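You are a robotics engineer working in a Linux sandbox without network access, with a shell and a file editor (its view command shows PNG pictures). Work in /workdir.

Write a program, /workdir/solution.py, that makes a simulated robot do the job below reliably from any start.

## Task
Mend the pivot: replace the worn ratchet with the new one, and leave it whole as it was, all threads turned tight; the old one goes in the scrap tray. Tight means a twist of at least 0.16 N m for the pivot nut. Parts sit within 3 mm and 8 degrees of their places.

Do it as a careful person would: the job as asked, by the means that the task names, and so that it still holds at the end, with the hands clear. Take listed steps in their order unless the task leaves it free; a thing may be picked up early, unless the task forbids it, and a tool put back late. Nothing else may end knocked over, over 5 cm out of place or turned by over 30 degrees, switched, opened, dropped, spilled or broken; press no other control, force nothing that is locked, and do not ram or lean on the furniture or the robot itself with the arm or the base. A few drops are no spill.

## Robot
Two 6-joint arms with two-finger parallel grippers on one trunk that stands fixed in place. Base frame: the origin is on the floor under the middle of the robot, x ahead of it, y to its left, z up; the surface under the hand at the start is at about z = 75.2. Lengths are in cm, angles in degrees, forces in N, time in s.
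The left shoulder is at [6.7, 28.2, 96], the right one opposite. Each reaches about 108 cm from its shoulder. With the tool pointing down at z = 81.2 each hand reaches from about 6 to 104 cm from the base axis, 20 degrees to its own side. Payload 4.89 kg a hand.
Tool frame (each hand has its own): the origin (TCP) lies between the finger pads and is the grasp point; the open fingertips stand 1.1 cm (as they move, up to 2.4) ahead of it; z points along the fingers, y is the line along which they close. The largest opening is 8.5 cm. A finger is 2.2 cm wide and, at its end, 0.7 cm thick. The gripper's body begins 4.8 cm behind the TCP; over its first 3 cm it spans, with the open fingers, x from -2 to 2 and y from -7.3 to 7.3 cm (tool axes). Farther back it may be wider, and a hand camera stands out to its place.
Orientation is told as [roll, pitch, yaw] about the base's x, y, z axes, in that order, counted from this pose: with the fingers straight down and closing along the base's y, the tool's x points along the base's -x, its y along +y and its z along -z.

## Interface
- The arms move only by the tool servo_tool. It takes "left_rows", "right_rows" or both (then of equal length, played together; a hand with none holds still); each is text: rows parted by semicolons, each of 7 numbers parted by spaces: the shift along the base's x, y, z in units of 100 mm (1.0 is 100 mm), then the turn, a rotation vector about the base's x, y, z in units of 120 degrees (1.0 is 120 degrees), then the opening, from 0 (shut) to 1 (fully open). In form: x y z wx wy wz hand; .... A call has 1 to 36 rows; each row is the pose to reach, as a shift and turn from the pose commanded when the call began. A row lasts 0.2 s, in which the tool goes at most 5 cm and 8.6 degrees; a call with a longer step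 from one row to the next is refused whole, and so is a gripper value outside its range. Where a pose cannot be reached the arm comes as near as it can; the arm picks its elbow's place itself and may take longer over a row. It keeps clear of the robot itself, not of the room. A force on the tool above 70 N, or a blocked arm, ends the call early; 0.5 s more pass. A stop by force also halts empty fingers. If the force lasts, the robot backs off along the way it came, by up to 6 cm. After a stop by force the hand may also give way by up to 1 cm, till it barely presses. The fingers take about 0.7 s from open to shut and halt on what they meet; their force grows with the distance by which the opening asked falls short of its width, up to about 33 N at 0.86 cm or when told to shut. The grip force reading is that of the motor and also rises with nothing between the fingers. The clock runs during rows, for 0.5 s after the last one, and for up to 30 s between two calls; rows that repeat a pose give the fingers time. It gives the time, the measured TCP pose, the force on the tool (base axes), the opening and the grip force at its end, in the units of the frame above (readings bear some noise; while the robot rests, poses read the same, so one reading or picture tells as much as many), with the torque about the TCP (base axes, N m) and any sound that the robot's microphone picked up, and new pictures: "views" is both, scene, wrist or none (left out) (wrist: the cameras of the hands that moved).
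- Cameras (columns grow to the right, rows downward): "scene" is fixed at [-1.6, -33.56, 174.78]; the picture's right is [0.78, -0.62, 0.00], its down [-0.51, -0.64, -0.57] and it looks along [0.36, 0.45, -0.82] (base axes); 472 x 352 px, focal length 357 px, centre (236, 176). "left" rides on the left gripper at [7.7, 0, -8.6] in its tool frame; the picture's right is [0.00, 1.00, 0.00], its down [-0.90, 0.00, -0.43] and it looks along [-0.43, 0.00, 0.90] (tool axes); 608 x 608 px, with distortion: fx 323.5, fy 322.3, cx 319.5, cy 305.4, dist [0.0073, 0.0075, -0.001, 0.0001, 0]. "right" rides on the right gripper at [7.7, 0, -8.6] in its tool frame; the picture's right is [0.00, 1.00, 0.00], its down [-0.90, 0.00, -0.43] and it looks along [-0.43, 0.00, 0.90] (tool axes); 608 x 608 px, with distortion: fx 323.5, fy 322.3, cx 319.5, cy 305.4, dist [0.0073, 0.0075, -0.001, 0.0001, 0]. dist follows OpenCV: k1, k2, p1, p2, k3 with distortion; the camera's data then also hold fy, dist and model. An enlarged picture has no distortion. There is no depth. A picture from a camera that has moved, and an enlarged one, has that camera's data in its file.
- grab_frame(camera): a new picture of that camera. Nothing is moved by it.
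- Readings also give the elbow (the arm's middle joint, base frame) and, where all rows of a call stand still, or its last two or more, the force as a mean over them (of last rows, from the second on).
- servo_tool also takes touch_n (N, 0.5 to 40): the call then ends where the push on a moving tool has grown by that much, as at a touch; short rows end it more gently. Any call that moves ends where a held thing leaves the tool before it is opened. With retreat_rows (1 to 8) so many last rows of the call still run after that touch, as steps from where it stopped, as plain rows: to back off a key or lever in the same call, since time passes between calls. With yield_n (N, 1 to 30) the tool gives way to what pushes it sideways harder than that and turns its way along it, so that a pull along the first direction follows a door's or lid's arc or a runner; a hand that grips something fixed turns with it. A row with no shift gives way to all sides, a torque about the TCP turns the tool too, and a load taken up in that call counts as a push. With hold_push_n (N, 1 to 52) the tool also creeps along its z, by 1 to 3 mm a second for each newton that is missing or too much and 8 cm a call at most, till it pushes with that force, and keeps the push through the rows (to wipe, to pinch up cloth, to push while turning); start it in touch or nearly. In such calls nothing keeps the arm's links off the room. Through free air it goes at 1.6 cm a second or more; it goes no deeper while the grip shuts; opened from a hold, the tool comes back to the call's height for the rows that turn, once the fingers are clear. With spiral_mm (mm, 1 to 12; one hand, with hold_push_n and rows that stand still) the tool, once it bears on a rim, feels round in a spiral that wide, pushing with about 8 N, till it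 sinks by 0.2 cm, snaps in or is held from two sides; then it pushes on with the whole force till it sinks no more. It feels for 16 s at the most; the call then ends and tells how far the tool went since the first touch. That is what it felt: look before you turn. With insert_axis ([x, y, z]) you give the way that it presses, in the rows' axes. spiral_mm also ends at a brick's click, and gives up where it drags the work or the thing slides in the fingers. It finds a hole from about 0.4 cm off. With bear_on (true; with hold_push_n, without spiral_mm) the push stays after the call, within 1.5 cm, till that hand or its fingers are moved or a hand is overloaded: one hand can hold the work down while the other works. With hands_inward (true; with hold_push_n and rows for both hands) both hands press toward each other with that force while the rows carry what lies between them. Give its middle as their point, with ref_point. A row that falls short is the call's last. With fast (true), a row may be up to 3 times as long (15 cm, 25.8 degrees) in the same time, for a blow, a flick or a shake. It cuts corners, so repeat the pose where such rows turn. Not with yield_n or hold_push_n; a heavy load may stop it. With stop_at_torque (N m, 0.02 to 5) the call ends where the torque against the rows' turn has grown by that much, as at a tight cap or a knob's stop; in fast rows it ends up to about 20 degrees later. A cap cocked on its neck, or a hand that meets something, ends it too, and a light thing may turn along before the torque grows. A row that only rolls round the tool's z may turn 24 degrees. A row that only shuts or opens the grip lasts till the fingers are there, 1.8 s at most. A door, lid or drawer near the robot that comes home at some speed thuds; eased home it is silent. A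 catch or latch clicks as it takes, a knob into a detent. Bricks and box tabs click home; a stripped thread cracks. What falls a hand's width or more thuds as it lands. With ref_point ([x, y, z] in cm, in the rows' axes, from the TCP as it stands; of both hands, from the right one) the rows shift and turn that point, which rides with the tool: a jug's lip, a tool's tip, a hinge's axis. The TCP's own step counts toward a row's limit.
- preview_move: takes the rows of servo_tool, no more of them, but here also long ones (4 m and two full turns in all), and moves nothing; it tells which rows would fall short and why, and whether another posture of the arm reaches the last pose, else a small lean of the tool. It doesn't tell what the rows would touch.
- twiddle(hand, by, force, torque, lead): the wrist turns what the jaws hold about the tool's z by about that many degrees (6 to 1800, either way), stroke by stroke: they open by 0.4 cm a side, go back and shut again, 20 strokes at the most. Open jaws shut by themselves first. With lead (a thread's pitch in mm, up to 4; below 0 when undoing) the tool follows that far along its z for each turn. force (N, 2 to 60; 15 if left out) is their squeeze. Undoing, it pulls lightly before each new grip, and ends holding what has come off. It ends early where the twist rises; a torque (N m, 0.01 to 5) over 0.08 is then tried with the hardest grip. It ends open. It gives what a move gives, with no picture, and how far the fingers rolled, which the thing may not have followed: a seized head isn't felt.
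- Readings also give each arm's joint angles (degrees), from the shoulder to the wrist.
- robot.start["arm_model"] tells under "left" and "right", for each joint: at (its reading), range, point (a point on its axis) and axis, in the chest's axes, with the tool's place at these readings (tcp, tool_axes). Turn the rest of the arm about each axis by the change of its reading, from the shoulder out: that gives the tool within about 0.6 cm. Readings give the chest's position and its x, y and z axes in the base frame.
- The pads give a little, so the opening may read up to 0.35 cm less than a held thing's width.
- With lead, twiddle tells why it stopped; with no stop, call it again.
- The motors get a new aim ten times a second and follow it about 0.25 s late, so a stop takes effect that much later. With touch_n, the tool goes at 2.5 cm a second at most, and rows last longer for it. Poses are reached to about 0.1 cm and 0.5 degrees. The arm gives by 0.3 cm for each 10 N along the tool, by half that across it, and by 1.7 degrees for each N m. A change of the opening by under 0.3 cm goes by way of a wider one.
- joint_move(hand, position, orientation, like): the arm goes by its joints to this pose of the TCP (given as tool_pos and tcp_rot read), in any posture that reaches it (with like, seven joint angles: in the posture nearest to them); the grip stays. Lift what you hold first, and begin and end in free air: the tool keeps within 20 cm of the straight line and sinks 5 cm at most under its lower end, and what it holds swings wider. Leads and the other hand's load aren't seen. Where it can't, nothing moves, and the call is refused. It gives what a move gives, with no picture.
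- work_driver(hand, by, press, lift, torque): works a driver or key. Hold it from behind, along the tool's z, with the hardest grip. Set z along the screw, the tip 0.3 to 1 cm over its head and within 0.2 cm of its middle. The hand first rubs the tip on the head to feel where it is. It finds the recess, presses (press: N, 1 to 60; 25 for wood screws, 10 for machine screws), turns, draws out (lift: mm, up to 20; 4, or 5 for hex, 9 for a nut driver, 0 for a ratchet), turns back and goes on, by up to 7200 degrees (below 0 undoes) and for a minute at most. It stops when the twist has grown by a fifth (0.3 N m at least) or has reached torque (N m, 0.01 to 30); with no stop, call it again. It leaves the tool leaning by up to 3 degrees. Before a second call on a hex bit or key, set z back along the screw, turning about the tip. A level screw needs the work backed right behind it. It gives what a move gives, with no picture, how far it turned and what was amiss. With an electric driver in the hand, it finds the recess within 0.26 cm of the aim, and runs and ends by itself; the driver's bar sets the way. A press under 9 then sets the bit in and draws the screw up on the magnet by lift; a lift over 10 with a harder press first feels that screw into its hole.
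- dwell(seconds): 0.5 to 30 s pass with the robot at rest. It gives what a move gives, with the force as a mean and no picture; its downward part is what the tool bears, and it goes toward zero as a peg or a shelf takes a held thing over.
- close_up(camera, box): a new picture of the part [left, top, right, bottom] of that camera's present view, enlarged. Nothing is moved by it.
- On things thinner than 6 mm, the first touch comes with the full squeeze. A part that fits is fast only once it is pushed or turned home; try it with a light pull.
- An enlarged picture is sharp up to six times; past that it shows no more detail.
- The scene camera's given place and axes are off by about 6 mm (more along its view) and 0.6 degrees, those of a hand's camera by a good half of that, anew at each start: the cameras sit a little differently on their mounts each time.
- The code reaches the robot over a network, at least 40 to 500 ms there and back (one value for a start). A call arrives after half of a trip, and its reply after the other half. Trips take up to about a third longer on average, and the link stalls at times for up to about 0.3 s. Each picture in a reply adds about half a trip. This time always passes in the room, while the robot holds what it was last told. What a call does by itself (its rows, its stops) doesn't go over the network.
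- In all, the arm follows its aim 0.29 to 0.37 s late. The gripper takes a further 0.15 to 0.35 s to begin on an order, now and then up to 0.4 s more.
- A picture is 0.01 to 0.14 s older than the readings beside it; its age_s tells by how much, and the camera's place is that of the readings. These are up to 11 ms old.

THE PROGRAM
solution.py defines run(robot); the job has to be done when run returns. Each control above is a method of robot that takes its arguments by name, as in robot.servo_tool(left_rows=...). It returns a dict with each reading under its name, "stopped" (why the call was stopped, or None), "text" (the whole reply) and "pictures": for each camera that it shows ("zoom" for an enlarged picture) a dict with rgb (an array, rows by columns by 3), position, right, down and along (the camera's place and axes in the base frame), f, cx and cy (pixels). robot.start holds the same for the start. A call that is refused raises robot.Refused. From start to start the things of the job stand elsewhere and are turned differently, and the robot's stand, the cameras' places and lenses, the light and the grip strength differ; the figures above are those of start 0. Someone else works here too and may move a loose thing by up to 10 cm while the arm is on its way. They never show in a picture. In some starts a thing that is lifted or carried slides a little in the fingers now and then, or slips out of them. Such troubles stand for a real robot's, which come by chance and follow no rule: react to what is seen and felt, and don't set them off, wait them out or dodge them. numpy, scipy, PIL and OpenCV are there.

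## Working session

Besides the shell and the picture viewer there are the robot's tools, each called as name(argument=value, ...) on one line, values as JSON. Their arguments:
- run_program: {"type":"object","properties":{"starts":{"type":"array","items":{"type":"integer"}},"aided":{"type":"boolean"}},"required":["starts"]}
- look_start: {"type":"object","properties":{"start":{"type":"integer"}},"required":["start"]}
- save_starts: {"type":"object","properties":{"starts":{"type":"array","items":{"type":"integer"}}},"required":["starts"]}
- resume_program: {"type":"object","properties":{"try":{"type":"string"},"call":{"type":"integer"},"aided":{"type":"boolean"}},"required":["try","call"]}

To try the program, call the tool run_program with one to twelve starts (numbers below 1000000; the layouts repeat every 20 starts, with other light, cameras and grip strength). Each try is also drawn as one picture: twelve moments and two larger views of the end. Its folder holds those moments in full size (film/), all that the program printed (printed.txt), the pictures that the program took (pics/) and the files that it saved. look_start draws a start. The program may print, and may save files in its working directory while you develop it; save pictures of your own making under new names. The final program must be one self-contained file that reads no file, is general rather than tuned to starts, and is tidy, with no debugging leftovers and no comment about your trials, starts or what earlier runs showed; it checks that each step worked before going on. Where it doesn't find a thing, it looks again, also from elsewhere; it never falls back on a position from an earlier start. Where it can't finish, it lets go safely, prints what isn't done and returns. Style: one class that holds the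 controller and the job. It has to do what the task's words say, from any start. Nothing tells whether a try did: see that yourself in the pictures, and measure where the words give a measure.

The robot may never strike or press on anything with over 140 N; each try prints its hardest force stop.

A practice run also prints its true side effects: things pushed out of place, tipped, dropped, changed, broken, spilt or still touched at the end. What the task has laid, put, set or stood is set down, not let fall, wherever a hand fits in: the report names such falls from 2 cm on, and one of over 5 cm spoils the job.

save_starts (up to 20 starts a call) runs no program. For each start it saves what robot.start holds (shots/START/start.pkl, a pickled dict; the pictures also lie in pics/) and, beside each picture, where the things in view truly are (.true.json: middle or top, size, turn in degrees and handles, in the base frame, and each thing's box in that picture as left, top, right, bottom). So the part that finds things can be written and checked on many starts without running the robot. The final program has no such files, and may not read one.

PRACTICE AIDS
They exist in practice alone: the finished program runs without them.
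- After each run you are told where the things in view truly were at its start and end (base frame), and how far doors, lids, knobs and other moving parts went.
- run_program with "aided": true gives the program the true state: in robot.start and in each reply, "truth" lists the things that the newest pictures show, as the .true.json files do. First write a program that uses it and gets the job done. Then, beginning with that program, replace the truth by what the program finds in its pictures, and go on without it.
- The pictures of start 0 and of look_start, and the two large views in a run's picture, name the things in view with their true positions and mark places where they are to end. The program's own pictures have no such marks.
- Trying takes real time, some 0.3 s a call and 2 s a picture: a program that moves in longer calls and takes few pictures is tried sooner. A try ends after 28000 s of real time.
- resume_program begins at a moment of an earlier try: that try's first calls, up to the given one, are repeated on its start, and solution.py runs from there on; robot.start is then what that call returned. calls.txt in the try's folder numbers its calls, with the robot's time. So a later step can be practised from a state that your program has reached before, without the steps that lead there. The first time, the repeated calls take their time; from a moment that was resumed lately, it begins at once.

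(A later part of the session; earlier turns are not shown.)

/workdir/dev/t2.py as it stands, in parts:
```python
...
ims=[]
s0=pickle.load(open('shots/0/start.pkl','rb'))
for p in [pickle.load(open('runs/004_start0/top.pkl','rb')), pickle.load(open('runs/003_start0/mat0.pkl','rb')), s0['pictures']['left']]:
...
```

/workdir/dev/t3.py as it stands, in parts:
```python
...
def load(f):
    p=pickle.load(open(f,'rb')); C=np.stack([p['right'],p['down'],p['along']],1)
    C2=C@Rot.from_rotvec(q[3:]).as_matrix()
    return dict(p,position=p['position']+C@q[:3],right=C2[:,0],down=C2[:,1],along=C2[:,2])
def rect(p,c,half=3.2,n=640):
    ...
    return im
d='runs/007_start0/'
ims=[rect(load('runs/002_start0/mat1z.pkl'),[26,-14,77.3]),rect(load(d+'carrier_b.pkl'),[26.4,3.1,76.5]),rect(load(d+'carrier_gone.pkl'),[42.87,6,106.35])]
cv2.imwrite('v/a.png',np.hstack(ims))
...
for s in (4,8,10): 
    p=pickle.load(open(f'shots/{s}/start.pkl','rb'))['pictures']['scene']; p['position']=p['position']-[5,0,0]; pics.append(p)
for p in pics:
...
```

View /workdir/v/a.png

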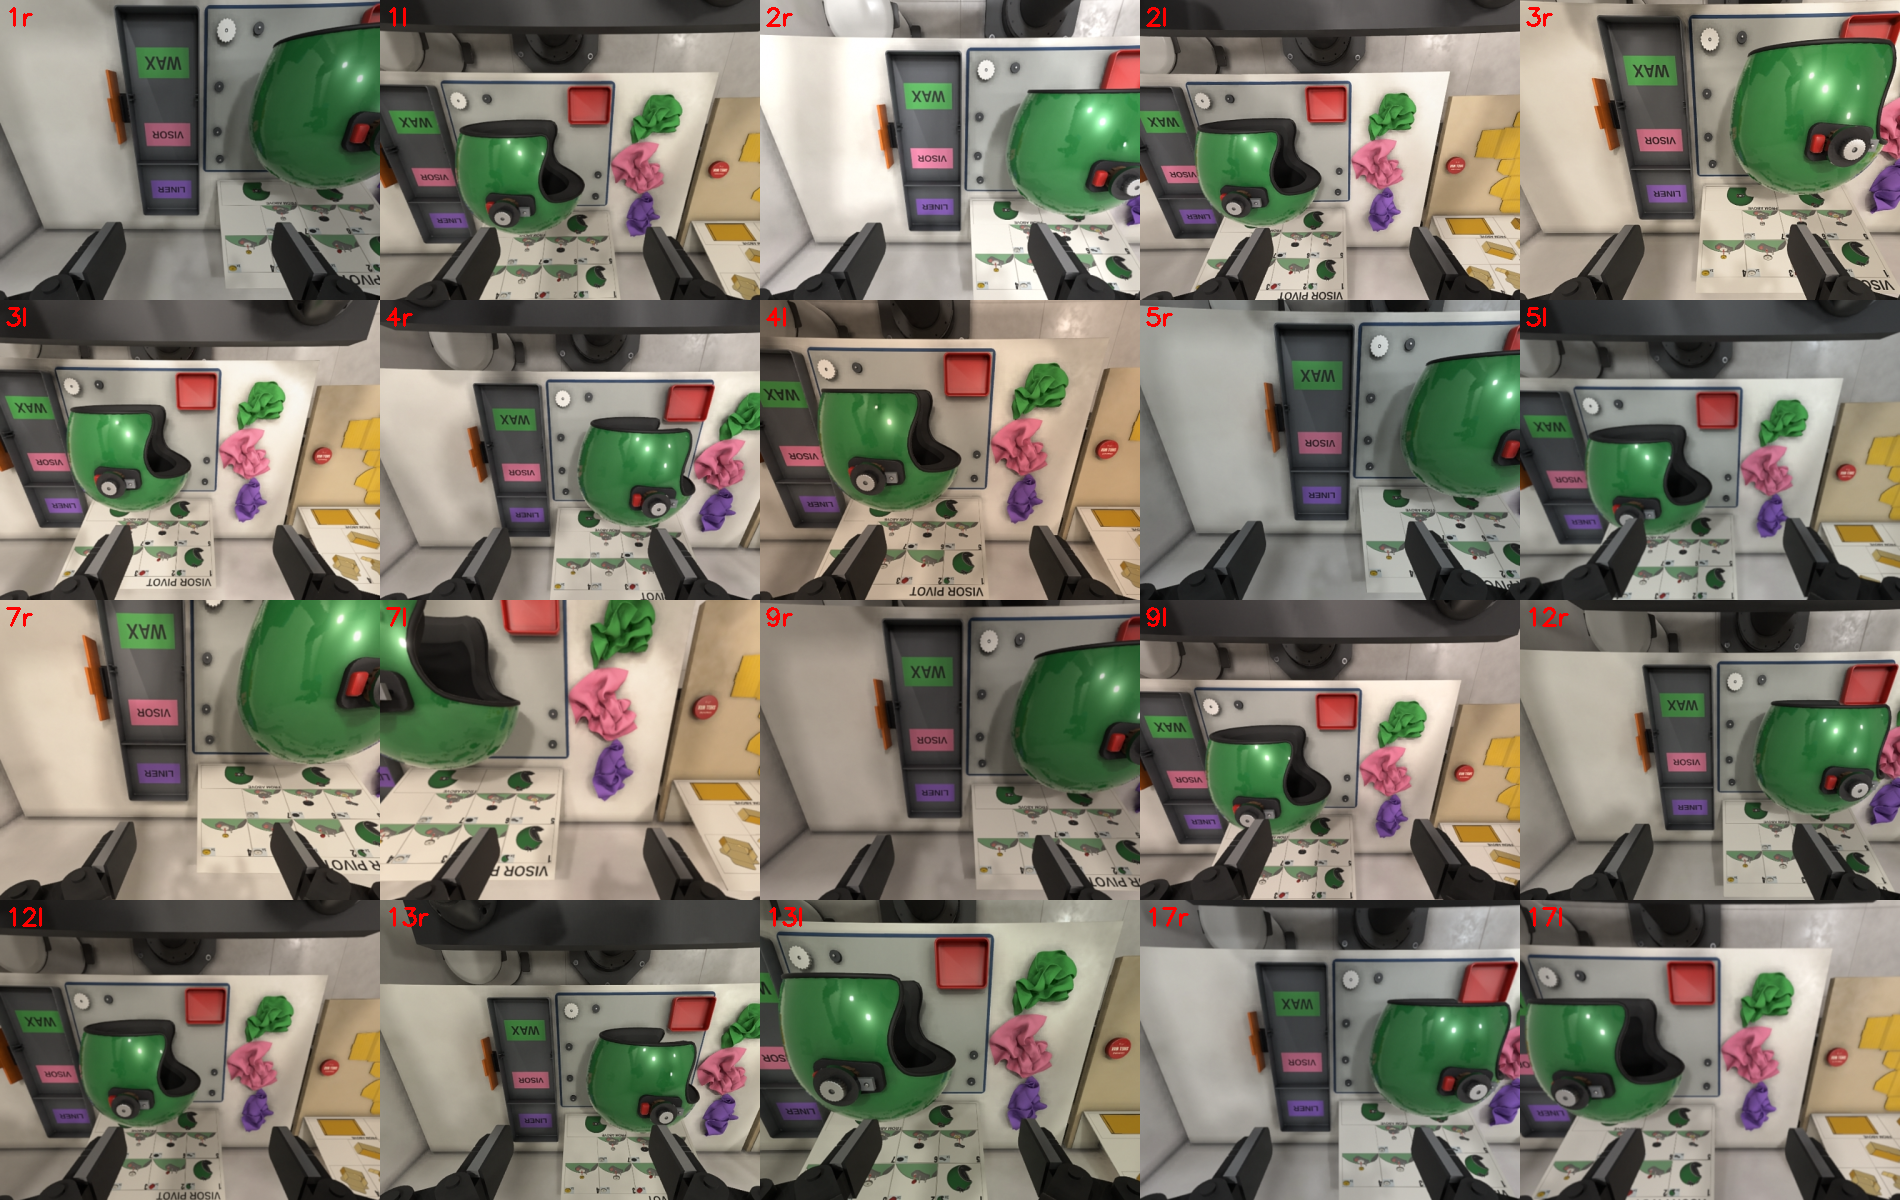

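```bash
cd /workdir; cat > dev/p1_head.py <<'EOF'
"""Replace the worn ratchet in the visor pivot of a helmet.

The stack on the stud is taken off part by part and laid on the board, the worn
ratchet goes into the scrap tray, and the stack is built up again on the new one.
Lengths are in cm, angles in degrees, and poses are 4 x 4 frames.

Pivot frame: origin where the stud meets its plate, z up the stud, x toward the
guide pin. Part frame: origin at the bottom of the bore, z up, x along the tab.
"""
from types import SimpleNamespace

import cv2
import numpy as np
from scipy.optimize import least_squares
from scipy.spatial import cKDTree
from scipy.spatial.transform import Rotation

WORN, NEW, RING = "worn ratchet", "new ratchet", "damper ring"
CARRIER, COVER, NUT = "visor carrier", "pivot cover", "pivot nut"
POSTS = "stud and guide pin"

# The parts: width across the grip, thickness, bore radius, height of the seat on the stud.
WIDTH = {WORN: 4.0, NEW: 4.0, RING: 2.6, CARRIER: 3.2, COVER: 5.2, NUT: 2.6}
THICK = {WORN: 0.7, NEW: 0.7, RING: 0.6, CARRIER: 0.7, COVER: 0.7, NUT: 1.1}
BORE = {WORN: 0.35, NEW: 0.35, RING: 0.35, CARRIER: 0.35, COVER: 0.35, NUT: 0.32}
SEAT = {WORN: 0.0, NEW: 0.0, RING: 0.7, CARRIER: 1.3, COVER: 2.0, NUT: 2.7}
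TEETH = 20
TAB_LENGTH, TAB_WIDTH = 4.1, 1.6
STUD_RADIUS, STUD_TOP = 0.3, 3.3
PIN_RADIUS, PIN_TOP, PIN_OFFSET = 0.23, 2.15, 3.3
PAWL_OFFSET, PAWL_TOP = 3.0, 0.9
THREAD_PITCH_MM = 1.0
NUT_TORQUE, LEAST_TORQUE = 0.25, 0.19

# The bench.
TABLE_Z = 75.2
BOARD_ABOVE_TABLE = 0.6
PLATE_ABOVE_BOARD = 27.25
TRAY_FLOOR, TRAY_RIM, TRAY_SIZE = 0.4, 2.8, (11.0, 9.0)

# The robot.
SIDE = {"right": -1.0, "left": 1.0}
POINTING_DOWN = np.diag([-1.0, 1.0, -1.0])
FULL_OPENING = 8.5
TIP_REACH = ([0, 2, 3, 4, 5, 6, 7, 8.5], [2.40, 2.40, 2.34, 2.24, 2.09, 1.89, 1.61, 1.08])
CAMERA_PLACE = np.array([7.7, 0.0, -8.6])
CAMERA_AXES = np.array([[0.0, -0.9033, -0.429], [1.0, 0.0, 0.0], [0.0, -0.429, 0.9033]])
WRIST_BACK, WRIST_STEP, WRIST_ASIDE = 24.2, 10.0, 13.4
YAW_LIMIT = 110.0


class PivotMender:
    """Controller, vision and job."""

    def __init__(self, robot):
        self.robot = robot
        self.reading = dict(robot.start)
        self.lens = {hand: robot.start["pictures"][hand] for hand in SIDE}
        self.white = {hand: self.white_of(self.lens[hand]["rgb"]) for hand in SIDE}
        self.mount = {hand: self.frame(CAMERA_PLACE, CAMERA_AXES) for hand in SIDE}
        self.offset = {hand: np.zeros(3) for hand in SIDE}
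        self.opening = {hand: FULL_OPENING for hand in SIDE}
        self.held = {hand: None for hand in SIDE}
        self.pivot = None
        self.board_z = TABLE_Z + BOARD_ABOVE_TABLE
        self.stack = [WORN, RING, CARRIER, COVER, NUT]
        self.lying = {}
        self.done = []

    # ------------------------------------------------------------------ geometry

    @staticmethod
    def frame(position=(0, 0, 0), axes=None, yaw=0.0):
        pose = np.eye(4)
        pose[:3, :3] = Rotation.from_euler("z", yaw, degrees=True).as_matrix()
        if axes is not None:
            pose[:3, :3] = pose[:3, :3] @ Rotation.from_matrix(axes).as_matrix()
        pose[:3, 3] = position
        return pose

    def tool_frame(self, position, yaw, pitch=0.0, roll=0.0):
        turn = Rotation.from_euler("xy", [roll, pitch], degrees=True).as_matrix()
        return self.frame(position, turn @ POINTING_DOWN, yaw)

    def nudged(self, pose, step):
        """The pose shifted by step[:3] and turned by step[3:], in its own axes."""
        return pose @ self.frame(step[:3], Rotation.from_rotvec(step[3:], degrees=True).as_matrix())

    def aimed(self, point, spot, yaw, pitch=0.0, roll=0.0):
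        """The tool pose that has the point at that spot of the tool frame."""
        return self.tool_frame(point, yaw, pitch, roll) @ self.frame(-np.asarray(spot, float))

    @staticmethod
    def apply(pose, points):
        return np.asarray(points, float) @ pose[:3, :3].T + pose[:3, 3]

    @staticmethod
    def heading(pose):
        return float(np.degrees(np.arctan2(pose[1, 0], pose[0, 0])))

    @staticmethod
    def lean(pose):
        return float(np.degrees(np.arccos(min(1.0, abs(pose[2, 2])))))

    @staticmethod
    def wrap(angle, period=360.0):
        return (angle + period / 2) % period - period / 2

    @staticmethod
    def angles(tool):
        return Rotation.from_matrix(tool[:3, :3] @ POINTING_DOWN).as_euler("xyz", degrees=True)

    @staticmethod
    def tip(opening):
        """How far the fingertips stand ahead of the TCP."""
        return float(np.interp(opening, *TIP_REACH))

    def on_stud(self, height):
        return self.pivot @ self.frame((0, 0, height))

    def travel_z(self):
        if self.pivot is None:
            return self.board_z + PLATE_ABOVE_BOARD + 15.0
        return self.pivot[2, 3] + SEAT[NUT] + THICK[NUT] + 5.0

    def helmet_hull(self):
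        """Points on a convex hull of the helmet, and the height of its widest part."""
        around, along = np.meshgrid(np.linspace(0, 2 * np.pi, 120), np.linspace(-13.3, 12.7, 60))
        girth = np.sqrt(1 - (along / np.where(along < 0, 13.31, 21.0)) ** 2)
        girth = np.vstack([girth, girth[-1] * np.linspace(0, 1, 16)[:, None]])
        along = np.vstack([along, np.repeat(along[-1:], 16, axis=0)])
        around = around[:1]
        points = np.stack([14.3 * girth * np.cos(around) - 0.25, along,
                           12.3 * girth * np.sin(around) - 12.5], axis=-1).reshape(-1, 3)
        level = self.frame(self.pivot[:3, 3], yaw=self.heading(self.pivot))
        return self.apply(level, points), self.pivot[2, 3] - 12.5

    def room(self, hand, places, turn, opening):
        """Gap between the helmet and an arm that goes straight down to each place."""
        places = np.atleast_2d(places)
        spread = 4.0 + 0.1 * opening
        gripper = np.array(
            [(0, side * (opening / 2 + 0.4), z, 1.2) for side in (-1, 1) for z in (1, -1)]
            + [(0, side * (spread - inward), z, 2.3) for side in (-1, 1)
               for inward, z in ((0.8, -3), (0, -5.5), (0.5, -8))]
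            + [(0, 0, z, 4.1) for z in np.arange(-8, -29, -2.5)]
            + [(7.7, 0, -9.5, 2.8), (4.5, 0, -11.5, 2.2)])
        centres = [places + turn @ ball[:3] for ball in gripper]
        radii = list(gripper[:, 3])

        wrist = places - WRIST_BACK * turn[:, 2]
        base = np.add(self.robot.start["arm_model"][hand]["point"][0], self.reading["chest position"])
        reach = wrist[:, :2] - base[:2]
        bearing = np.arctan2(reach[:, 1], reach[:, 0]) + SIDE[hand] * np.arcsin(
            np.minimum(1.0, WRIST_ASIDE / np.linalg.norm(reach, axis=1)))
        ahead = np.stack([np.cos(bearing), np.sin(bearing), 0 * bearing], axis=1)
        outward = SIDE[hand] * np.cross([0, 0, 1], ahead)
        back = -SIDE[hand] * np.cross(turn[:, 2], outward)
        back /= np.linalg.norm(back, axis=1, keepdims=True)
        knuckle = wrist + WRIST_STEP * back
        links = [wrist + back * WRIST_STEP / 2] + [knuckle + outward * d for d in np.arange(-2, 18, 2.5)]
        links += [knuckle + outward * WRIST_ASIDE + d * ([0, 0, 0.5] - 0.85 * ahead) for d in (3, 6, 9)]
        centres, radii = np.array(centres + links), np.array(radii + [4.7] * len(links))

        hull, widest = self.helmet_hull()
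        centres[..., 2] = np.maximum(centres[..., 2], widest)
        distance, nearest = cKDTree(hull).query(centres)
        middle = np.append(self.pivot[:2, 3], widest)
        inside = ((centres - hull[nearest]) * (hull[nearest] - middle)).sum(axis=-1) < 0
        return (np.where(inside, -distance, distance) - radii[:, None]).min(axis=0)

EOF
cat > dev/p3_vision.py <<'EOF'
    # ------------------------------------------------------------------ pictures

    @staticmethod
    def white_of(rgb):
        """The colour that bright grey things have in this camera."""
        pixels = rgb.reshape(-1, 3).astype(float)
        most, least = pixels.max(axis=1), pixels.min(axis=1)
        grey = (most - least < 0.3 * most) & (most > np.median(most)) & (most < 250)
        return np.median(pixels[grey], axis=0) if grey.sum() > 100 else np.full(3, 170.0)

    def view_of(self, hand, picture):
        """A picture with the pose of the tool and of the calibrated camera."""
        turn = np.column_stack([picture[key] for key in ("right", "down", "along")]) @ CAMERA_AXES.T
        tool = self.frame(np.asarray(picture["position"]) - turn @ CAMERA_PLACE, turn)
        return SimpleNamespace(
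            hand=hand, tool=tool, camera=tool @ self.mount[hand],
            image=(picture["rgb"] * (170.0 / self.white[hand])).astype(np.float32),
            focal=np.array([picture["f"], picture.get("fy", picture["f"])]),
            centre=np.array([picture["cx"], picture["cy"]]) - 0.5,
            dist=np.asarray(picture.get("dist", np.zeros(5)), float))

    def look(self, hand, point=None, span=None):
        """A new picture; with a point, enlarged to show about span cm around it."""
        if point is None:
            picture = self.robot.grab_frame(camera=hand)["pictures"][hand]
        else:
            lens = self.lens[hand]
            seen = self.apply(np.linalg.inv(self.tool(hand) @ self.mount[hand]), point)
            middle = lens["f"] * seen[:2] / seen[2] + [lens["cx"], lens["cy"]]
            size = np.array(lens["rgb"].shape[1::-1])
            width = int(np.clip(lens["f"] * span / seen[2], 100, size.min()))
            left, top = (int(v) for v in np.clip(middle - width / 2, 0, size - width))
            picture = self.robot.close_up(
                camera=hand, box=[left, top, left + width, top + width])["pictures"]["zoom"]
        view = self.view_of(hand, picture)
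        self.offset[hand] += 0.3 * (view.tool[:3, 3] - self.tool(hand)[:3, 3])
        return view

    @staticmethod
    def project(view, points):
        seen = (np.asarray(points) - view.camera[:3, 3]) @ view.camera[:3, :3]
        depth = np.maximum(seen[..., 2], 0.1)
        x, y = np.clip(seen[..., 0] / depth, -3, 3), np.clip(seen[..., 1] / depth, -3, 3)
        k1, k2, p1, p2, k3 = view.dist
        r2 = x * x + y * y
        gain = 1 + r2 * (k1 + r2 * (k2 + r2 * k3))
        bent = np.stack([x * gain + 2 * p1 * x * y + p2 * (r2 + 2 * x * x),
                         y * gain + 2 * p2 * x * y + p1 * (r2 + 2 * y * y)], axis=-1)
        return bent * view.focal + view.centre

    @staticmethod
    def on_level(view, pixel, z):
        """Where the ray through a pixel meets the level z."""
        flat = cv2.undistortPoints(
            ((np.reshape(pixel, (-1, 1, 2)) - view.centre) / view.focal), np.eye(3), view.dist)[:, 0]
        rays = np.column_stack([flat, np.ones(len(flat))]) @ view.camera[:3, :3].T
        points = view.camera[:3, 3] + rays * (z - view.camera[2, 3]) / np.minimum(rays[:, 2:], -0.05)
        return points.reshape(np.shape(pixel)[:-1] + (3,))

    def grain(self, view, point):
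        """The size of a pixel at the point."""
        return float(max(1.0, (point - view.camera[:3, 3]) @ view.camera[:3, 2]) / view.focal[0])

    def flatten(self, view, plane, half, cell):
        """The picture as it lies on the plane's x (columns) and y (rows); black where unseen."""
        ticks = np.arange(-round(half / cell), round(half / cell) + 1) * cell
        x, y = np.meshgrid(ticks, ticks)
        pixels = self.project(view, self.apply(plane, np.stack([x, y, 0 * x], axis=-1)))
        blur = 0.4 * cell / self.grain(view, plane[:3, 3])
        image = cv2.GaussianBlur(view.image, (0, 0), min(blur, 6.0)) if blur > 0.5 else view.image
        return cv2.remap(image, pixels.astype(np.float32), None, cv2.INTER_LINEAR)

    @staticmethod
    def coloured(image, colour):
        """Mask of the pixels of a named colour."""
        r, g, b = (image[..., i] + 4.0 for i in range(3))
        if colour == "red":
            return (r > 2.0 * g) & (r > 1.9 * b) & (g < 1.35 * b) & (r > 45)
        if colour == "green":
            return (g > 1.35 * r) & (g > 1.25 * b) & (g > 28)
        if colour == "yellow":
            return (r > 2.2 * b) & (g > 1.9 * b) & (g > 0.7 * r)
        if colour == "brown":
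            return (r > 1.2 * g) & (r < 1.9 * g) & (g > 1.15 * b)
        return np.maximum(np.maximum(r, g), b) < 1.25 * np.minimum(np.minimum(r, g), b)

    @staticmethod
    def blobs(mask, least):
        """The connected patches of a mask as arrays of pixels, largest first."""
        count, labels, stats, _ = cv2.connectedComponentsWithStats(mask.astype(np.uint8))
        order = sorted(range(1, count), key=lambda i: -stats[i, cv2.CC_STAT_AREA])
        return [np.argwhere(labels == i)[:, ::-1].astype(float)
                for i in order[:30] if stats[i, cv2.CC_STAT_AREA] >= least]

    # ------------------------------------------------------------------ outlines

    @staticmethod
    def arc(radius, height, count, x=0.0):
        turn = np.linspace(0, 2 * np.pi, count + 1)
        return np.column_stack([x + radius * np.cos(turn), radius * np.sin(turn), 0 * turn + height])

    def rim(self, name):
        """The top outline of a part, counter-clockwise."""
        radius, top = WIDTH[name] / 2, THICK[name]
        if name == NUT:
            return self.arc(radius - 0.025, top, 72)
        if name == WORN:
            return self.arc(radius - 0.1, top, 72)
        if name == NEW:
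            return self.arc(radius - np.resize([0, 0, 0.075, 0.15, 0.075, 0], 6 * TEETH + 1), top, 6 * TEETH)
        rim = self.arc(radius, top, 72)
        if name == CARRIER:
            half = TAB_WIDTH / 2
            root = np.sqrt(radius ** 2 - half ** 2)
            corners = [(root, -half, top), (TAB_LENGTH, -half, top), (TAB_LENGTH, half, top), (root, half, top)]
            tab = [np.linspace(a, b, 12, endpoint=False) for a, b in zip(corners, corners[1:])]
            rim = np.vstack([corners[3:], rim[rim[:, 0] < root - 0.03], *tab, corners[3:]])
        return rim

    def edges(self, name, eye):
        """Points, tangents and weights of the edges that show from the eye (part frame)."""
        groups = []

        def add(line, share, facing=0):
            points, tangents = (line[1:] + line[:-1]) / 2, line[1:] - line[:-1]
            tangents = tangents / np.linalg.norm(tangents, axis=1, keepdims=True)
            sight = (eye - points) / np.linalg.norm(eye - points, axis=1, keepdims=True)
            keep = facing * (np.cross(tangents, [0, 0, 1]) * sight).sum(axis=1) >= 0.1 * facing
            groups.append((points[keep], tangents[keep], np.full(keep.sum(), share / len(points))))

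        if name == POSTS:
            stack_top = SEAT[self.stack[-1]] + THICK[self.stack[-1]] if self.stack else 0.0
            posts = [(0.0, STUD_RADIUS, STUD_TOP - 0.07, stack_top + 0.1)]
            if CARRIER not in self.stack:
                posts.append((PIN_OFFSET, PIN_RADIUS, PIN_TOP - 0.07, 0.1))
            for x, radius, top, foot in posts:
                add(self.arc(radius, top, 32, x), 1.0, facing=-1)
                across = np.cross([0, 0, 1], eye - [x, 0, 0])
                for side in (-radius, radius):
                    edge = [x, 0, 0] + side * across / np.linalg.norm(across)
                    add(np.linspace(edge + [0, 0, foot], edge + [0, 0, top], 13), 0.4)
        else:
            add(self.rim(name), 1.0)
            add(self.rim(name) - [0, 0, THICK[name]], 0.6, facing=1)
            for x in (0.0, PIN_OFFSET) if name == CARRIER else (0.0,):
                add(self.arc(BORE[name], THICK[name], 28, x), 0.5 if name == COVER or x else 0.8)
        points, tangents, weights = (np.concatenate(column) for column in zip(*groups))
        return points, tangents, weights / weights.sum()

    def match(self, view, name, pose, reach, spins=(0.0,), cell=0.04):
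        """Best likeness and pose of a part slid within reach and spun in its own plane."""
        top = STUD_TOP if name == POSTS else THICK[name]
        extent = 6.0 if name == POSTS else TAB_LENGTH + 1.2 if name == CARRIER else WIDTH[name] / 2 + 1.2
        flat = self.flatten(view, pose @ self.frame((0, 0, top)), reach + extent, cell)
        flat = cv2.GaussianBlur(flat, (0, 0), 0.7)
        slope = cv2.Sobel(flat, cv2.CV_32F, 1, 0) + 1j * cv2.Sobel(flat, cv2.CV_32F, 0, 1)
        energy = (np.abs(slope) ** 2).sum(axis=2).astype(np.float32)
        field = (slope ** 2).sum(axis=2) / (0.5 * energy + 0.7 * cv2.GaussianBlur(energy, (0, 0), 3.0) + 250.0)
        field = cv2.GaussianBlur(np.dstack([field.real, field.imag]).astype(np.float32), (0, 0), 0.7)
        middle, steps = len(field) // 2, int(reach / cell)
        window = 2 * steps + 1
        eye = self.apply(np.linalg.inv(pose), view.camera[:3, 3])

        def shadow(points):
            return (eye + (points - eye) * (top - eye[2]) / (points[:, 2:] - eye[2]))[:, :2]

        best = (-1.0, pose)
        for spin in spins:
            turn = self.frame(yaw=spin)
            points, tangents, weights = self.edges(name, self.apply(turn.T, eye))
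            places = shadow(self.apply(turn, points))
            run = (shadow(self.apply(turn, points + 0.01 * tangents)) - places) @ [1, 1j]
            wanted = -(run / np.abs(run)) ** 2 * weights
            corners = np.clip(np.round(places / cell).astype(int) + middle - steps, 0, len(field) - window)
            score = np.zeros((window, window), np.float32)
            for (x, y), w in zip(corners, wanted):
                patch = field[y:y + window, x:x + window]
                score += np.float32(w.real) * patch[..., 0] + np.float32(w.imag) * patch[..., 1]
            row, column = np.unravel_index(score.argmax(), score.shape)
            if score[row, column] > best[0]:
                shift = np.array([column - steps, row - steps, 0]) * cell
                best = (float(score[row, column]), pose @ self.frame(shift, yaw=spin))
        return best

    def snap(self, view, name, pose, reach):
        """For each edge point of the part, the picture's edge within reach of it."""
        points, tangents, weights = self.edges(name, self.apply(np.linalg.inv(pose), view.camera[:3, 3]))
        grain = self.grain(view, pose[:3, 3])
        pixels = self.project(view, self.apply(pose, points))
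        along = self.project(view, self.apply(pose, points + 0.01 * tangents)) - pixels
        along /= np.linalg.norm(along, axis=1, keepdims=True)
        across = along[:, ::-1] * [1, -1]
        width = max(reach / grain, 2.0)
        offsets = np.arange(-np.ceil(2 * width) - 2, np.ceil(2 * width) + 3) / 2
        line = pixels[:, None] + offsets[:, None] * across[:, None]
        image = cv2.GaussianBlur(view.image, (0, 0), 1.0)
        profile = sum(cv2.remap(image, (line + k * along[:, None]).astype(np.float32), None,
                                cv2.INTER_LINEAR, borderMode=cv2.BORDER_REPLICATE) for k in (-2, 0, 2)) / 3
        strength = np.linalg.norm(profile[:, 2:] - profile[:, :-2], axis=2)
        before, peak, after = strength[:, :-2], strength[:, 1:-1], strength[:, 2:]
        offsets = offsets[2:-2]
        merit = peak * (peak >= before) * (peak > after) * np.exp(-(offsets / width) ** 2)
        pick = np.arange(len(points)), merit.argmax(axis=1)
        fine = (after - before)[pick] / (4 * (2 * peak - before - after)[pick].clip(1e-3))
        found = pixels + (offsets[pick[1]] + fine.clip(-0.25, 0.25))[:, None] * across
        clear = (merit[pick] > 0) * peak[pick] ** 2 / (peak[pick] ** 2 + 4.0)
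        return SimpleNamespace(view=view, points=points, found=found, across=across * grain,
                               weights=weights * clear, tolerance=max(0.025, 0.8 * grain))

    def refine(self, views, name, pose, spread, reach=0.12):
        """Fit the pose to the edges in the views; spread is how far each of its six
        numbers may stray. Returns the share of the edges that were found, and the pose."""
        spread, step = np.asarray(spread, float), np.zeros(6)

        def misses(sight, step):
            pixels = self.project(sight.view, self.apply(self.nudged(pose, step), sight.points))
            return ((pixels - sight.found) * sight.across).sum(axis=1) / sight.tolerance

        for band in np.geomspace(reach, 0.05, 4):
            sights = [self.snap(view, name, self.nudged(pose, step), band) for view in views]
            weights = np.concatenate([sight.weights for sight in sights])
            for _ in range(3):
                errors = np.array([np.concatenate([misses(sight, step + probe) for sight in sights])
                                   for probe in np.vstack([np.zeros(6), 1e-3 * np.eye(6)])])
                slopes = (errors[1:] - errors[0]) / 1e-3
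                trust = 100 * weights / (1 + (errors[0] * 0.04 / band) ** 2) ** 2
                step = step - np.linalg.solve((slopes * trust) @ slopes.T + np.diag(spread ** -2),
                                              (slopes * trust) @ errors[0] + step / spread ** 2)
        support = np.mean([sight.weights @ np.exp(-0.5 * misses(sight, step) ** 2) for sight in sights])
        return float(support), self.nudged(pose, step)

    def has_colour(self, view, name, pose):
        """Whether the top face has the part's colour; bare metal and gloss take on any."""
        ring = np.vstack([self.arc(share * WIDTH[name] / 2, THICK[name], 24) for share in (0.5, 0.75)])
        pixels = self.project(view, self.apply(pose, ring)).astype(np.float32)
        face = cv2.remap(view.image, pixels[None], None, cv2.INTER_LINEAR)
        share = {colour: self.coloured(face, colour).mean() for colour in ("yellow", "brown", "grey")}
        if name in (NUT, COVER):
            return share["yellow"] < 0.5
        return share[{RING: "yellow", WORN: "brown"}.get(name, "grey")] > 0.5

    @staticmethod
    def spins(name, known):
        """The turns about its axis that a part has to be tried at."""
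        if name == NEW:
            return np.arange(-9.0, 9.0, 3.0)
        if name == CARRIER:
            return np.arange(-12.0, 12.1, 2.0) if known else np.arange(0.0, 360.0, 4.0)
        return (0.0,)

EOF
cat > dev/t4.py <<'EOF'
import sys, pickle, time
exec(open('dev/p1_head.py').read()+open('dev/p3_vision.py').read())
s0=pickle.load(open('shots/0/start.pkl','rb'))
m=PivotMender(SimpleNamespace(start=s0))
np.set_printoptions(precision=3,suppress=True,linewidth=150)
h='right'
def load(f): return m.view_of(h,pickle.load(open(f+'.pkl','rb')))
def draw(view,name,pose,txt=''):
    im=np.clip(view.image[...,::-1],0,255).astype(np.uint8).copy()
    p,_,_=m.edges(name,m.apply(np.linalg.inv(pose),view.camera[:3,3]))
    for u in m.project(view,m.apply(pose,p)): cv2.circle(im,(int(u[0]*8),int(u[1]*8)),10,(255,0,255),-1,cv2.LINE_AA,3)
    cv2.putText(im,txt,(5,25),0,.8,(0,255,255),2); return im
views=[load(f'runs/004_start0/cal{i}z') for i in range(10)]
nut=m.frame([42.9,4.47,105.75])
obs=[]
for v in views:
    sc,p=m.match(v,NUT,nut,1.0); su,p=m.refine([v],NUT,p,[1,1,1,2,2,.01])
    obs.append(m.project(v,m.apply(p,[0,0,1.1]))); print(round(sc,2),round(su,2),m.apply(p,[0,0,1.1]))
m0=m.mount[h]
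def res(q):
    out=[]
    for v,u in zip(views,obs):
        v.camera=v.tool@m.nudged(m0,q[3:]); out+=list((m.project(v,q[:3])-u)*m.grain(v,q[:3])/0.01)
    return np.r_[out,q[3:]/[.4,.4,.4,.5,.5,.5]]
f=least_squares(res,[42.9,4.47,106.85,0,0,0,0,0,0]); print(f.x, f.fun); res(f.x)
m.mount[h]=m.nudged(m0,f.x[3:])
su,p=m.refine(views,NUT,m.frame(f.x[:3]-[0,0,1.1]),[1,1,1,3,3,.01]); print(su,p)
m.pivot=p@m.frame((0,0,-2.7),yaw=90); print(m.pivot)
for P,y,o in [((25.2,9.5,80.25),0,5.2),((25,2,76.9),0,8.5),((25.2,3.1,78.15),0,3.2),((29,-13,85),0,2.6),((26,-14,84),0,8.5),((26,-14,79),90,5),((41.5,-15.5,78),90,3.6),((31.5,-14,78),90,3.6),((27,19.8,81),0,4)]:
    print(P,y,[m.room(hh,np.array(P,float),m.tool_frame(P,y)[:3,:3],o) for hh in SIDE])
ims=[]
for nm,name,z,P in [('nut',NUT,2.56,(25.1,-2.6)),('cover',COVER,1.85,(25.3,10.7)),('carrier',CARRIER,2.35,(25.2,3.1)),('damper',RING,2.4,(30.3,-13.2)),('worn',WORN,2.4,None)]:
    for k in ('_h0','_h1','_b'):
        try: v=load('runs/007_start0/'+nm+k)
        except FileNotFoundError: continue
        t=time.time()
        g=v.tool@m.frame((0,0,z),POINTING_DOWN) if k!='_b' else m.frame([*P,75.8])
        sc,p=m.match(v,name,g,1.5,m.spins(name,True)); su,p=m.refine([v],name,p,[1,1,.5,5,5,5 if name==CARRIER else .01])
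        r=np.linalg.inv(v.tool)@p if k!='_b' else p
        print(nm+k,round(sc,2),round(su,2),r[:3,3],np.degrees(r[:2,2]),round(m.heading(r),1),m.has_colour(v,name,p),round(time.time()-t,2))
        ims.append(draw(v,name,p,nm+k))
for nm,st in [('nut_gone',4),('cover_gone',3),('carrier_gone',2)]:
    v=load('runs/007_start0/'+nm); m.stack=[WORN,RING,CARRIER,COVER][:st]
    sc,p=m.match(v,POSTS,m.pivot,0.6); su,p=m.refine([v],POSTS,p,[1,1,.001,.01,.01,3 if st<3 else .01])
    print(nm,round(sc,2),round(su,2),(np.linalg.inv(m.pivot)@p)[:3,3],m.heading(p)); ims.append(draw(v,POSTS,p,nm))
v=load('runs/002_start0/mat1z'); sc,p=m.match(v,NEW,m.frame([26,-14,76.6]),1,m.spins(NEW,1)); su,p=m.refine([v],NEW,p,[1,1,.5,5,5,5]); print(sc,su,p[:3,3],m.heading(p),m.lean(p)); ims=[draw(v,NEW,p)]+ims
ims=[ims[i] for i in (0,1,2,4,6,7,9,10,13,14,15,16)]
cv2.imwrite('v/a.png',np.vstack([np.hstack([cv2.resize(i,(450,450),interpolation=cv2.INTER_AREA) for i in ims[r*4:r*4+4]]) for r in range(3)]))
EOF
python3 dev/t4.py
```

```text
0.84 0.75 [ 43.192   4.164 106.576]
0.91 0.74 [ 43.2     4.159 106.656]
0.85 0.73 [ 43.289   4.489 106.533]
0.89 0.73 [ 43.111   4.726 106.573]
0.8 0.74 [ 43.132   4.84  106.701]
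0.92 0.73 [ 43.119   4.685 106.277]
0.84 0.72 [ 43.231   4.568 106.442]
0.93 0.75 [ 43.187   4.104 106.719]
0.88 0.73 [ 42.951   4.009 106.54 ]
0.82 0.73 [ 42.627   3.964 106.36 ]
[ 42.874   4.416 106.819   0.193  -0.103  -0.448   0.34    0.208   0.097] [ 0.721  0.145 -0.692 -0.094 -0.337  0.005 -0.776  0.967  0.899 -1.538 -0.68  -0.565  1.27   0.948  0.593 -0.039 -1.132 -0.035  0.146  0.199  0.484
 -0.257 -1.121  0.68   0.417  0.195]
0.715091725004144 [[  0.998  -0.001   0.062  42.807]
 [ -0.001   1.      0.018   4.396]
 [ -0.062  -0.018   0.998 105.719]
 [  0.      0.      0.      1.   ]]
[[ -0.001  -0.998   0.062  42.64 ]
 [  1.      0.001   0.018   4.348]
 [ -0.018   0.062   0.998 103.025]
 [  0.      0.      0.      1.   ]]
(25.2, 9.5, 80.25) 0 [array([0.639]), array([0.639])]
(25, 2, 76.9) 0 [array([0.842]), array([0.842])]
(25.2, 3.1, 78.15) 0 [array([0.641]), array([0.641])]
(29, -13, 85) 0 [array([-0.552]), array([-0.552])]
(26, -14, 84) 0 [array([2.069]), array([1.706])]
(26, -14, 79) 90 [array([3.631]), array([-3.1])]
(41.5, -15.5, 78) 90 [array([1.226]), array([-5.066])]
(31.5, -14, 78) 90 [array([1.497]), array([-5.016])]
(27, 19.8, 81) 0 [array([-1.572]), array([0.635])]
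nut_h0 0.68 0.72 [-0.051 -0.025  2.838] [-4.101  0.396] -180.0 True 0.09
nut_h1 0.56 0.71 [-0.011  0.     2.769] [-4.88  -0.826] 180.0 True 0.14
nut_b 0.7 0.74 [25.057 -2.656 75.747] [ 4.501 -0.79 ] 0.0 True 0.09
cover_h0 0.48 0.7 [-0.077 -0.024  2.096] [-1.2    0.125] -180.0 True 0.16
cover_h1 0.46 0.59 [0.127 0.01  2.088] [ 3.392 -1.28 ] -180.0 True 0.15
cover_b 0.58 0.84 [25.447 10.602 75.479] [ 0.617 -0.122] 0.0 True 0.12
carrier_h0 0.52 0.87 [-0.071 -0.005  2.61 ] [-1.961 -0.674] 179.3 True 0.27
carrier_h1 0.56 0.83 [-0.099 -0.008  2.636] [-1.421 -0.49 ] 179.2 True 0.26
carrier_b 0.74 0.87 [25.246  3.045 75.462] [ 0.797 -0.082] 0.7 True 0.26
damper_h0 0.56 0.91 [-0.036 -0.006  2.779] [-1.089 -0.693] 180.0 True 0.13
damper_h1 0.69 0.91 [-0.045 -0.01   2.79 ] [-0.988 -0.397] 180.0 True 0.11
damper_b 1.1 0.99 [ 30.38  -13.225  75.485] [ 0.592 -0.216] 0.0 True 0.11
worn_h0 0.59 0.78 [ 0.996 -0.042  2.941] [ 3.834 -1.656] -179.9 True 0.12
nut_gone 1.16 0.93 [ 0.137 -0.026  0.   ] 90.03192917928489
cover_gone 0.72 0.73 [ 0.109 -0.034 -0.   ] 90.0319296935866
carrier_gone 0.77 0.62 [-0.003 -0.071 -0.   ] 89.34265966381984
0.5746464729309082 0.6783187929604899 [ 26.033 -14.068  76.382] -1.9967983075389473 1.949153296571091
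```

View /workdir/v/a.png

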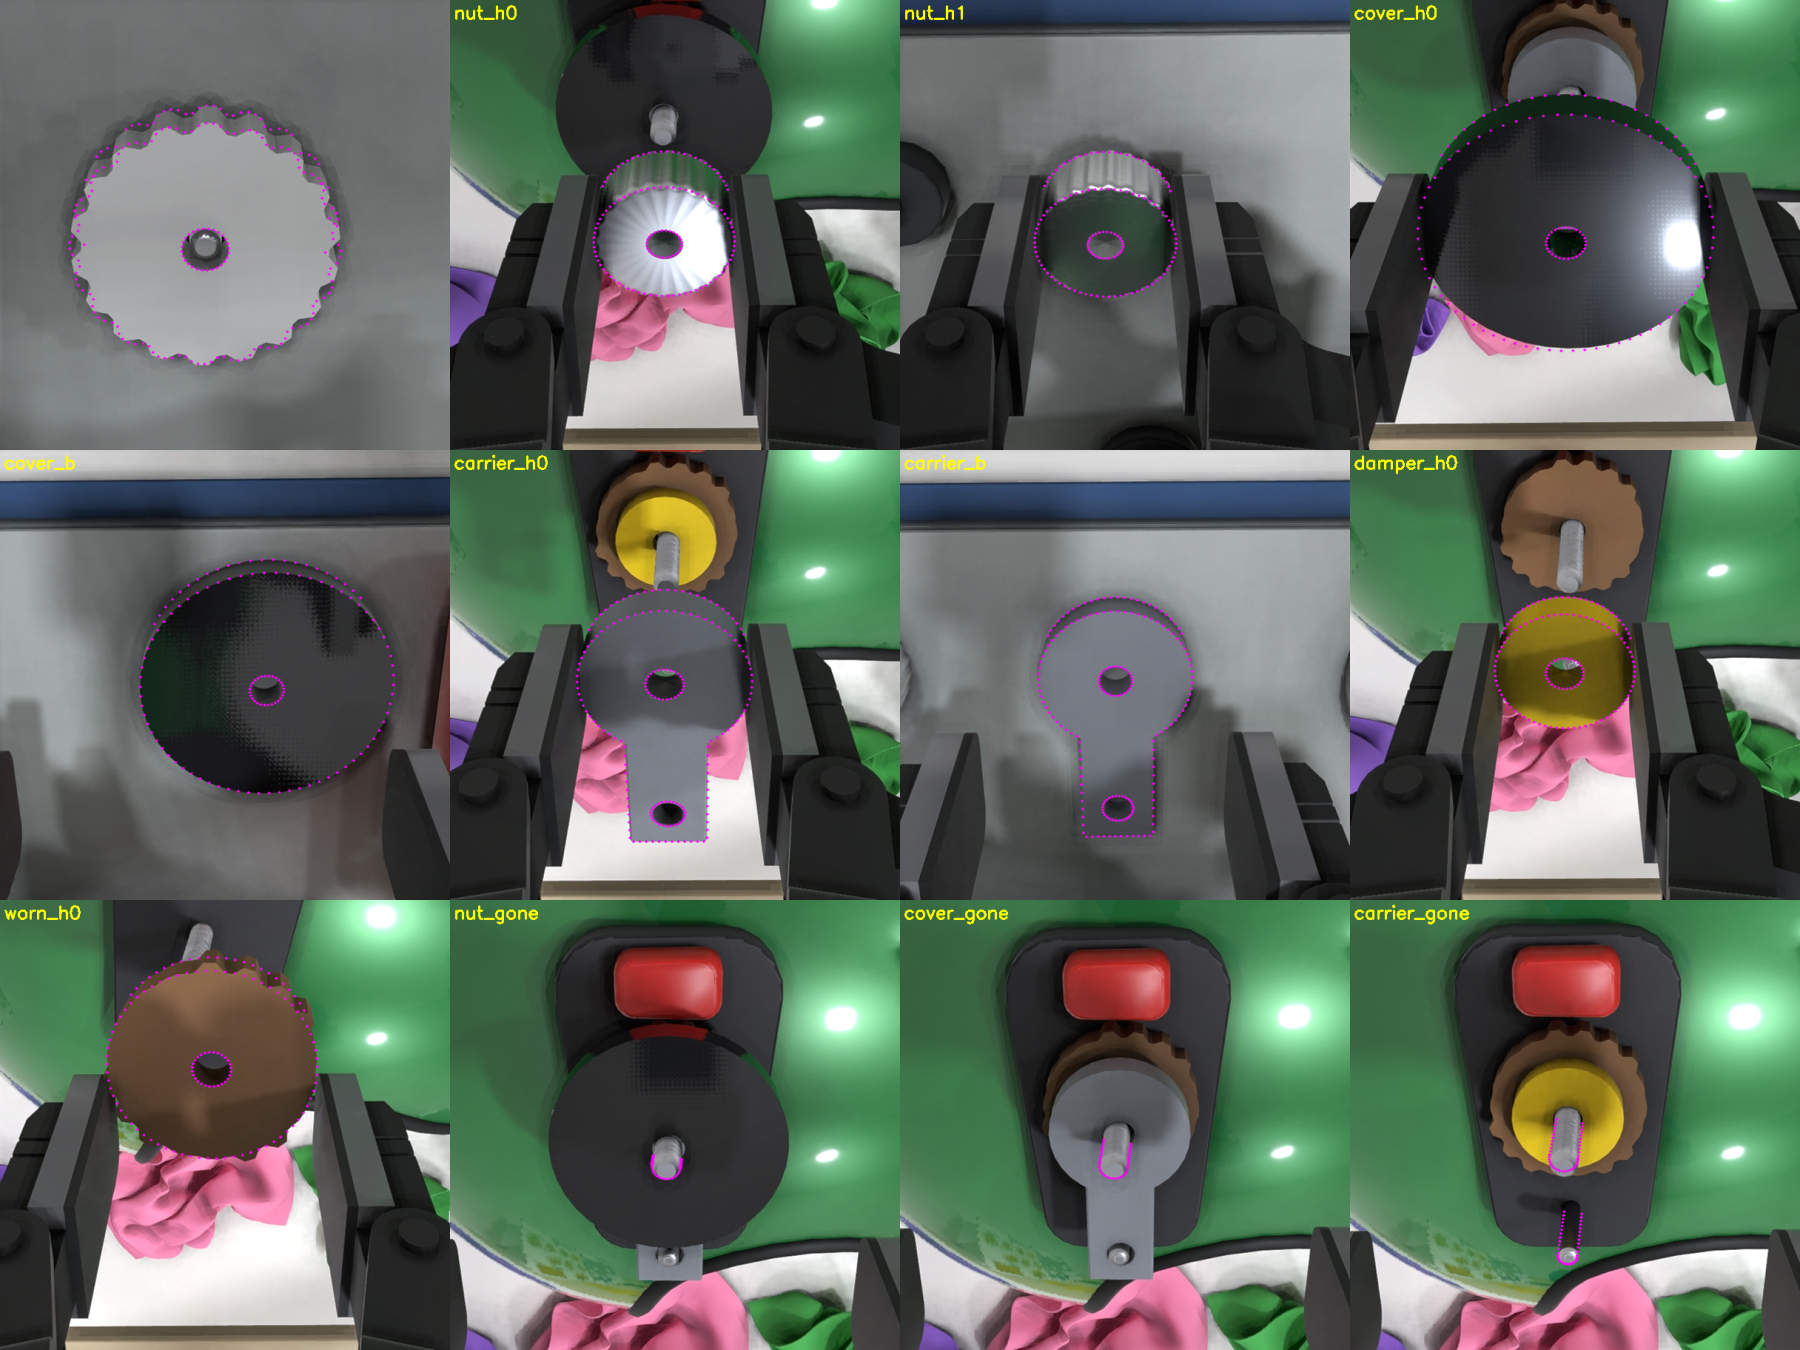

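```bash
cd /workdir; grep '^down' runs/007_start0/printed.txt | cut -c95-500; sed -n '22,40p' runs/007_start0/calls.txt | tr '\n' ';'; ls runs/007_start0/film; python3 - <<'EOF'
import pickle
for n in ['cover_h1','cover_b','damper_h1','damper_b']:
    r=pickle.load(open(f'/workdir/runs/007_start0/{n}.pkl','rb'))['read']
    print(n,r['right_tool_pos'],r['right_tcp_rot'],r['right_joint angles'],r['right_elbow'],r['stopped'])
EOF
cat > dev/t5.py <<'EOF'
src=open('dev/t4.py').read()
exec(src[:src.index('su,p=m.refine(views,NUT')])
extra=[(load('runs/007_start0/damper_b'),RING,[30.3,-13.2,75.8]),(load('runs/007_start0/carrier_b'),CARRIER,[25.2,3.1,75.8]),(load('runs/007_start0/cover_b'),COVER,[25.3,10.7,75.8])]
zs=[load(f'runs/002_start0/piv{i}z') for i in range(5)]
for v in zs:
    sc,p=m.match(v,NUT,nut,1.0); su,p=m.refine([v],NUT,p,[1,1,1,2,2,.01]); views.append(v); obs.append(m.project(v,m.apply(p,[0,0,1.1])))
for i in range(3):
    v=load(f'runs/003_start0/side{i}z'); sc,p=m.match(v,NUT,nut,1.0); su,p=m.refine([v],NUT,p,[1,1,1,2,2,.01]); views.append(v); obs.append(m.project(v,m.apply(p,[0,0,1.1])))
f0=[v.focal.copy() for v in views]
for fs in (1e-5,0.05):
  def res(q):
    out=[]
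    for v,u,f_ in zip(views,obs,f0):
        v.camera=v.tool@m.nudged(m0,q[3:9]); v.focal=f_*(1+q[9]); out+=list((m.project(v,q[:3])-u)*m.grain(v,q[:3])/0.01)
    return np.r_[out,q[3:]/[.4,.4,.4,.5,.5,.5,fs]]
  f=least_squares(res,[42.9,4.47,106.85,0,0,0,0,0,0,0],x_scale='jac'); print(f.x,f.cost,np.sqrt(np.diag(np.linalg.inv(f.jac.T@f.jac)))); res(f.x)
  for v,name,P in extra:
    v=SimpleNamespace(**vars(v)); v.camera=v.tool@m.nudged(m0,f.x[3:9]); v.focal=v.focal*(1+f.x[9])
    sc,p=m.match(v,name,m.frame(P),1.5,m.spins(name,True)); su,p=m.refine([v],name,p,[1,1,.5,5,5,5 if name==CARRIER else .01]); print('  ',name,su,p[:3,3],np.degrees(p[:2,2]))
EOF
python3 dev/t5.py | tail -8
```

```text
2.56 g 32.5 stop stopped in row 22 (right hand): the force on the tool changed by as much as was asked; the commanded pose now lies on the row's line, as far along as the tool got
o 5.21 g 32.8 stop stopped in row 10 (right hand): the arm was blocked (forearm on something outside); the commanded pose is now the measured one
.21 g 32.5 stop stopped in row 22 (right hand): the force on the tool changed by as much as was asked; the commanded pose now lies on the row's line, as far along as the tool got
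 o 2.59 g 32.5 stop stopped in row 2 (right hand): the force on the tool changed by as much as was asked; the commanded pose now lies on the row's line, as far along as the tool got
22 203.0 s close_up;23 236.9 s twiddle;24 236.9 s grab_frame;25 237.1 s close_up;26 239.1 s servo_tool;27 239.2 s grab_frame;28 239.4 s close_up;29 242.8 s servo_tool;30 244.9 s servo_tool;31 246.7 s servo_tool;32 246.8 s grab_frame;33 247.0 s close_up;34 251.9 s servo_tool;35 254.3 s servo_tool;36 255.8 s servo_tool;37 255.9 s grab_frame;38 256.1 s close_up;39 257.9 s servo_tool;40 260.4 s servo_tool;00_165s.png
01_334s.png
02_460s.png
03_704s.png
04_1078s.png
05_1480s.png
06_2244s.png
07_2911s.png
08_3581s.png
09_4405s.png
10_5143s.png
11_6089s.png
cover_h1 [25.15, 9.44, 80.11] [0.1, -0.2, -0.3] [55.5, 25.3, 0.0, 115.0, 140.4, 90.1, 55.8] [15.57, -26.57, 134.58] None
cover_b [25.34, 9.36, 81.72] [0.5, -0.5, -0.2] [55.3, 23.3, 0.0, 114.9, 138.9, 90.1, 55.5] [14.83, -27.82, 134.88] None
damper_h1 [29.14, -13.02, 84.95] [-0.1, 0.1, 0.6] [30.3, -1.9, 0.0, 140.2, 138.2, 90.1, 29.7] [4.22, -41.95, 138.58] stopped in row 6 (right hand): the force on the tool passed its limit at 70 N (the readings are from after the stop); the commanded pose is now the measured one
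damper_b [31.07, -13.03, 82.06] [0.2, -0.5, 1.2] [28.7, 4.5, 0.0, 140.7, 145.8, 90.1, 27.5] [8.52, -39.98, 138.48] None
[ 42.875   4.416 106.82    0.218  -0.325  -0.836  -0.326   0.151   0.166  -0.   ] 15.445525740726573 [0.003 0.003 0.015 0.033 0.048 0.056 0.142 0.115 0.159 0.   ]
   damper ring 0.9887940801787406 [ 30.191 -13.224  75.82 ] [-0.092 -0.217]
   visor carrier 0.8713055106670357 [25.059  3.05  75.808] [ 0.115 -0.071]
   pivot cover 0.8441952685446326 [25.26  10.605 75.82 ] [-0.106 -0.152]
[ 42.875   4.416 106.817   0.213  -0.333  -0.289  -0.354   0.177   0.166  -0.036] 13.973135930901886 [0.003 0.003 0.015 0.032 0.047 0.324 0.143 0.116 0.159 0.021]
   damper ring 0.9891588794769404 [ 30.169 -13.224  75.858] [-0.131 -0.195]
   visor carrier 0.8746851950634484 [25.04   3.051 75.85 ] [-0.208 -0.098]
   pivot cover 0.8517739013500081 [25.246 10.605 75.853] [-0.292 -0.267]
```

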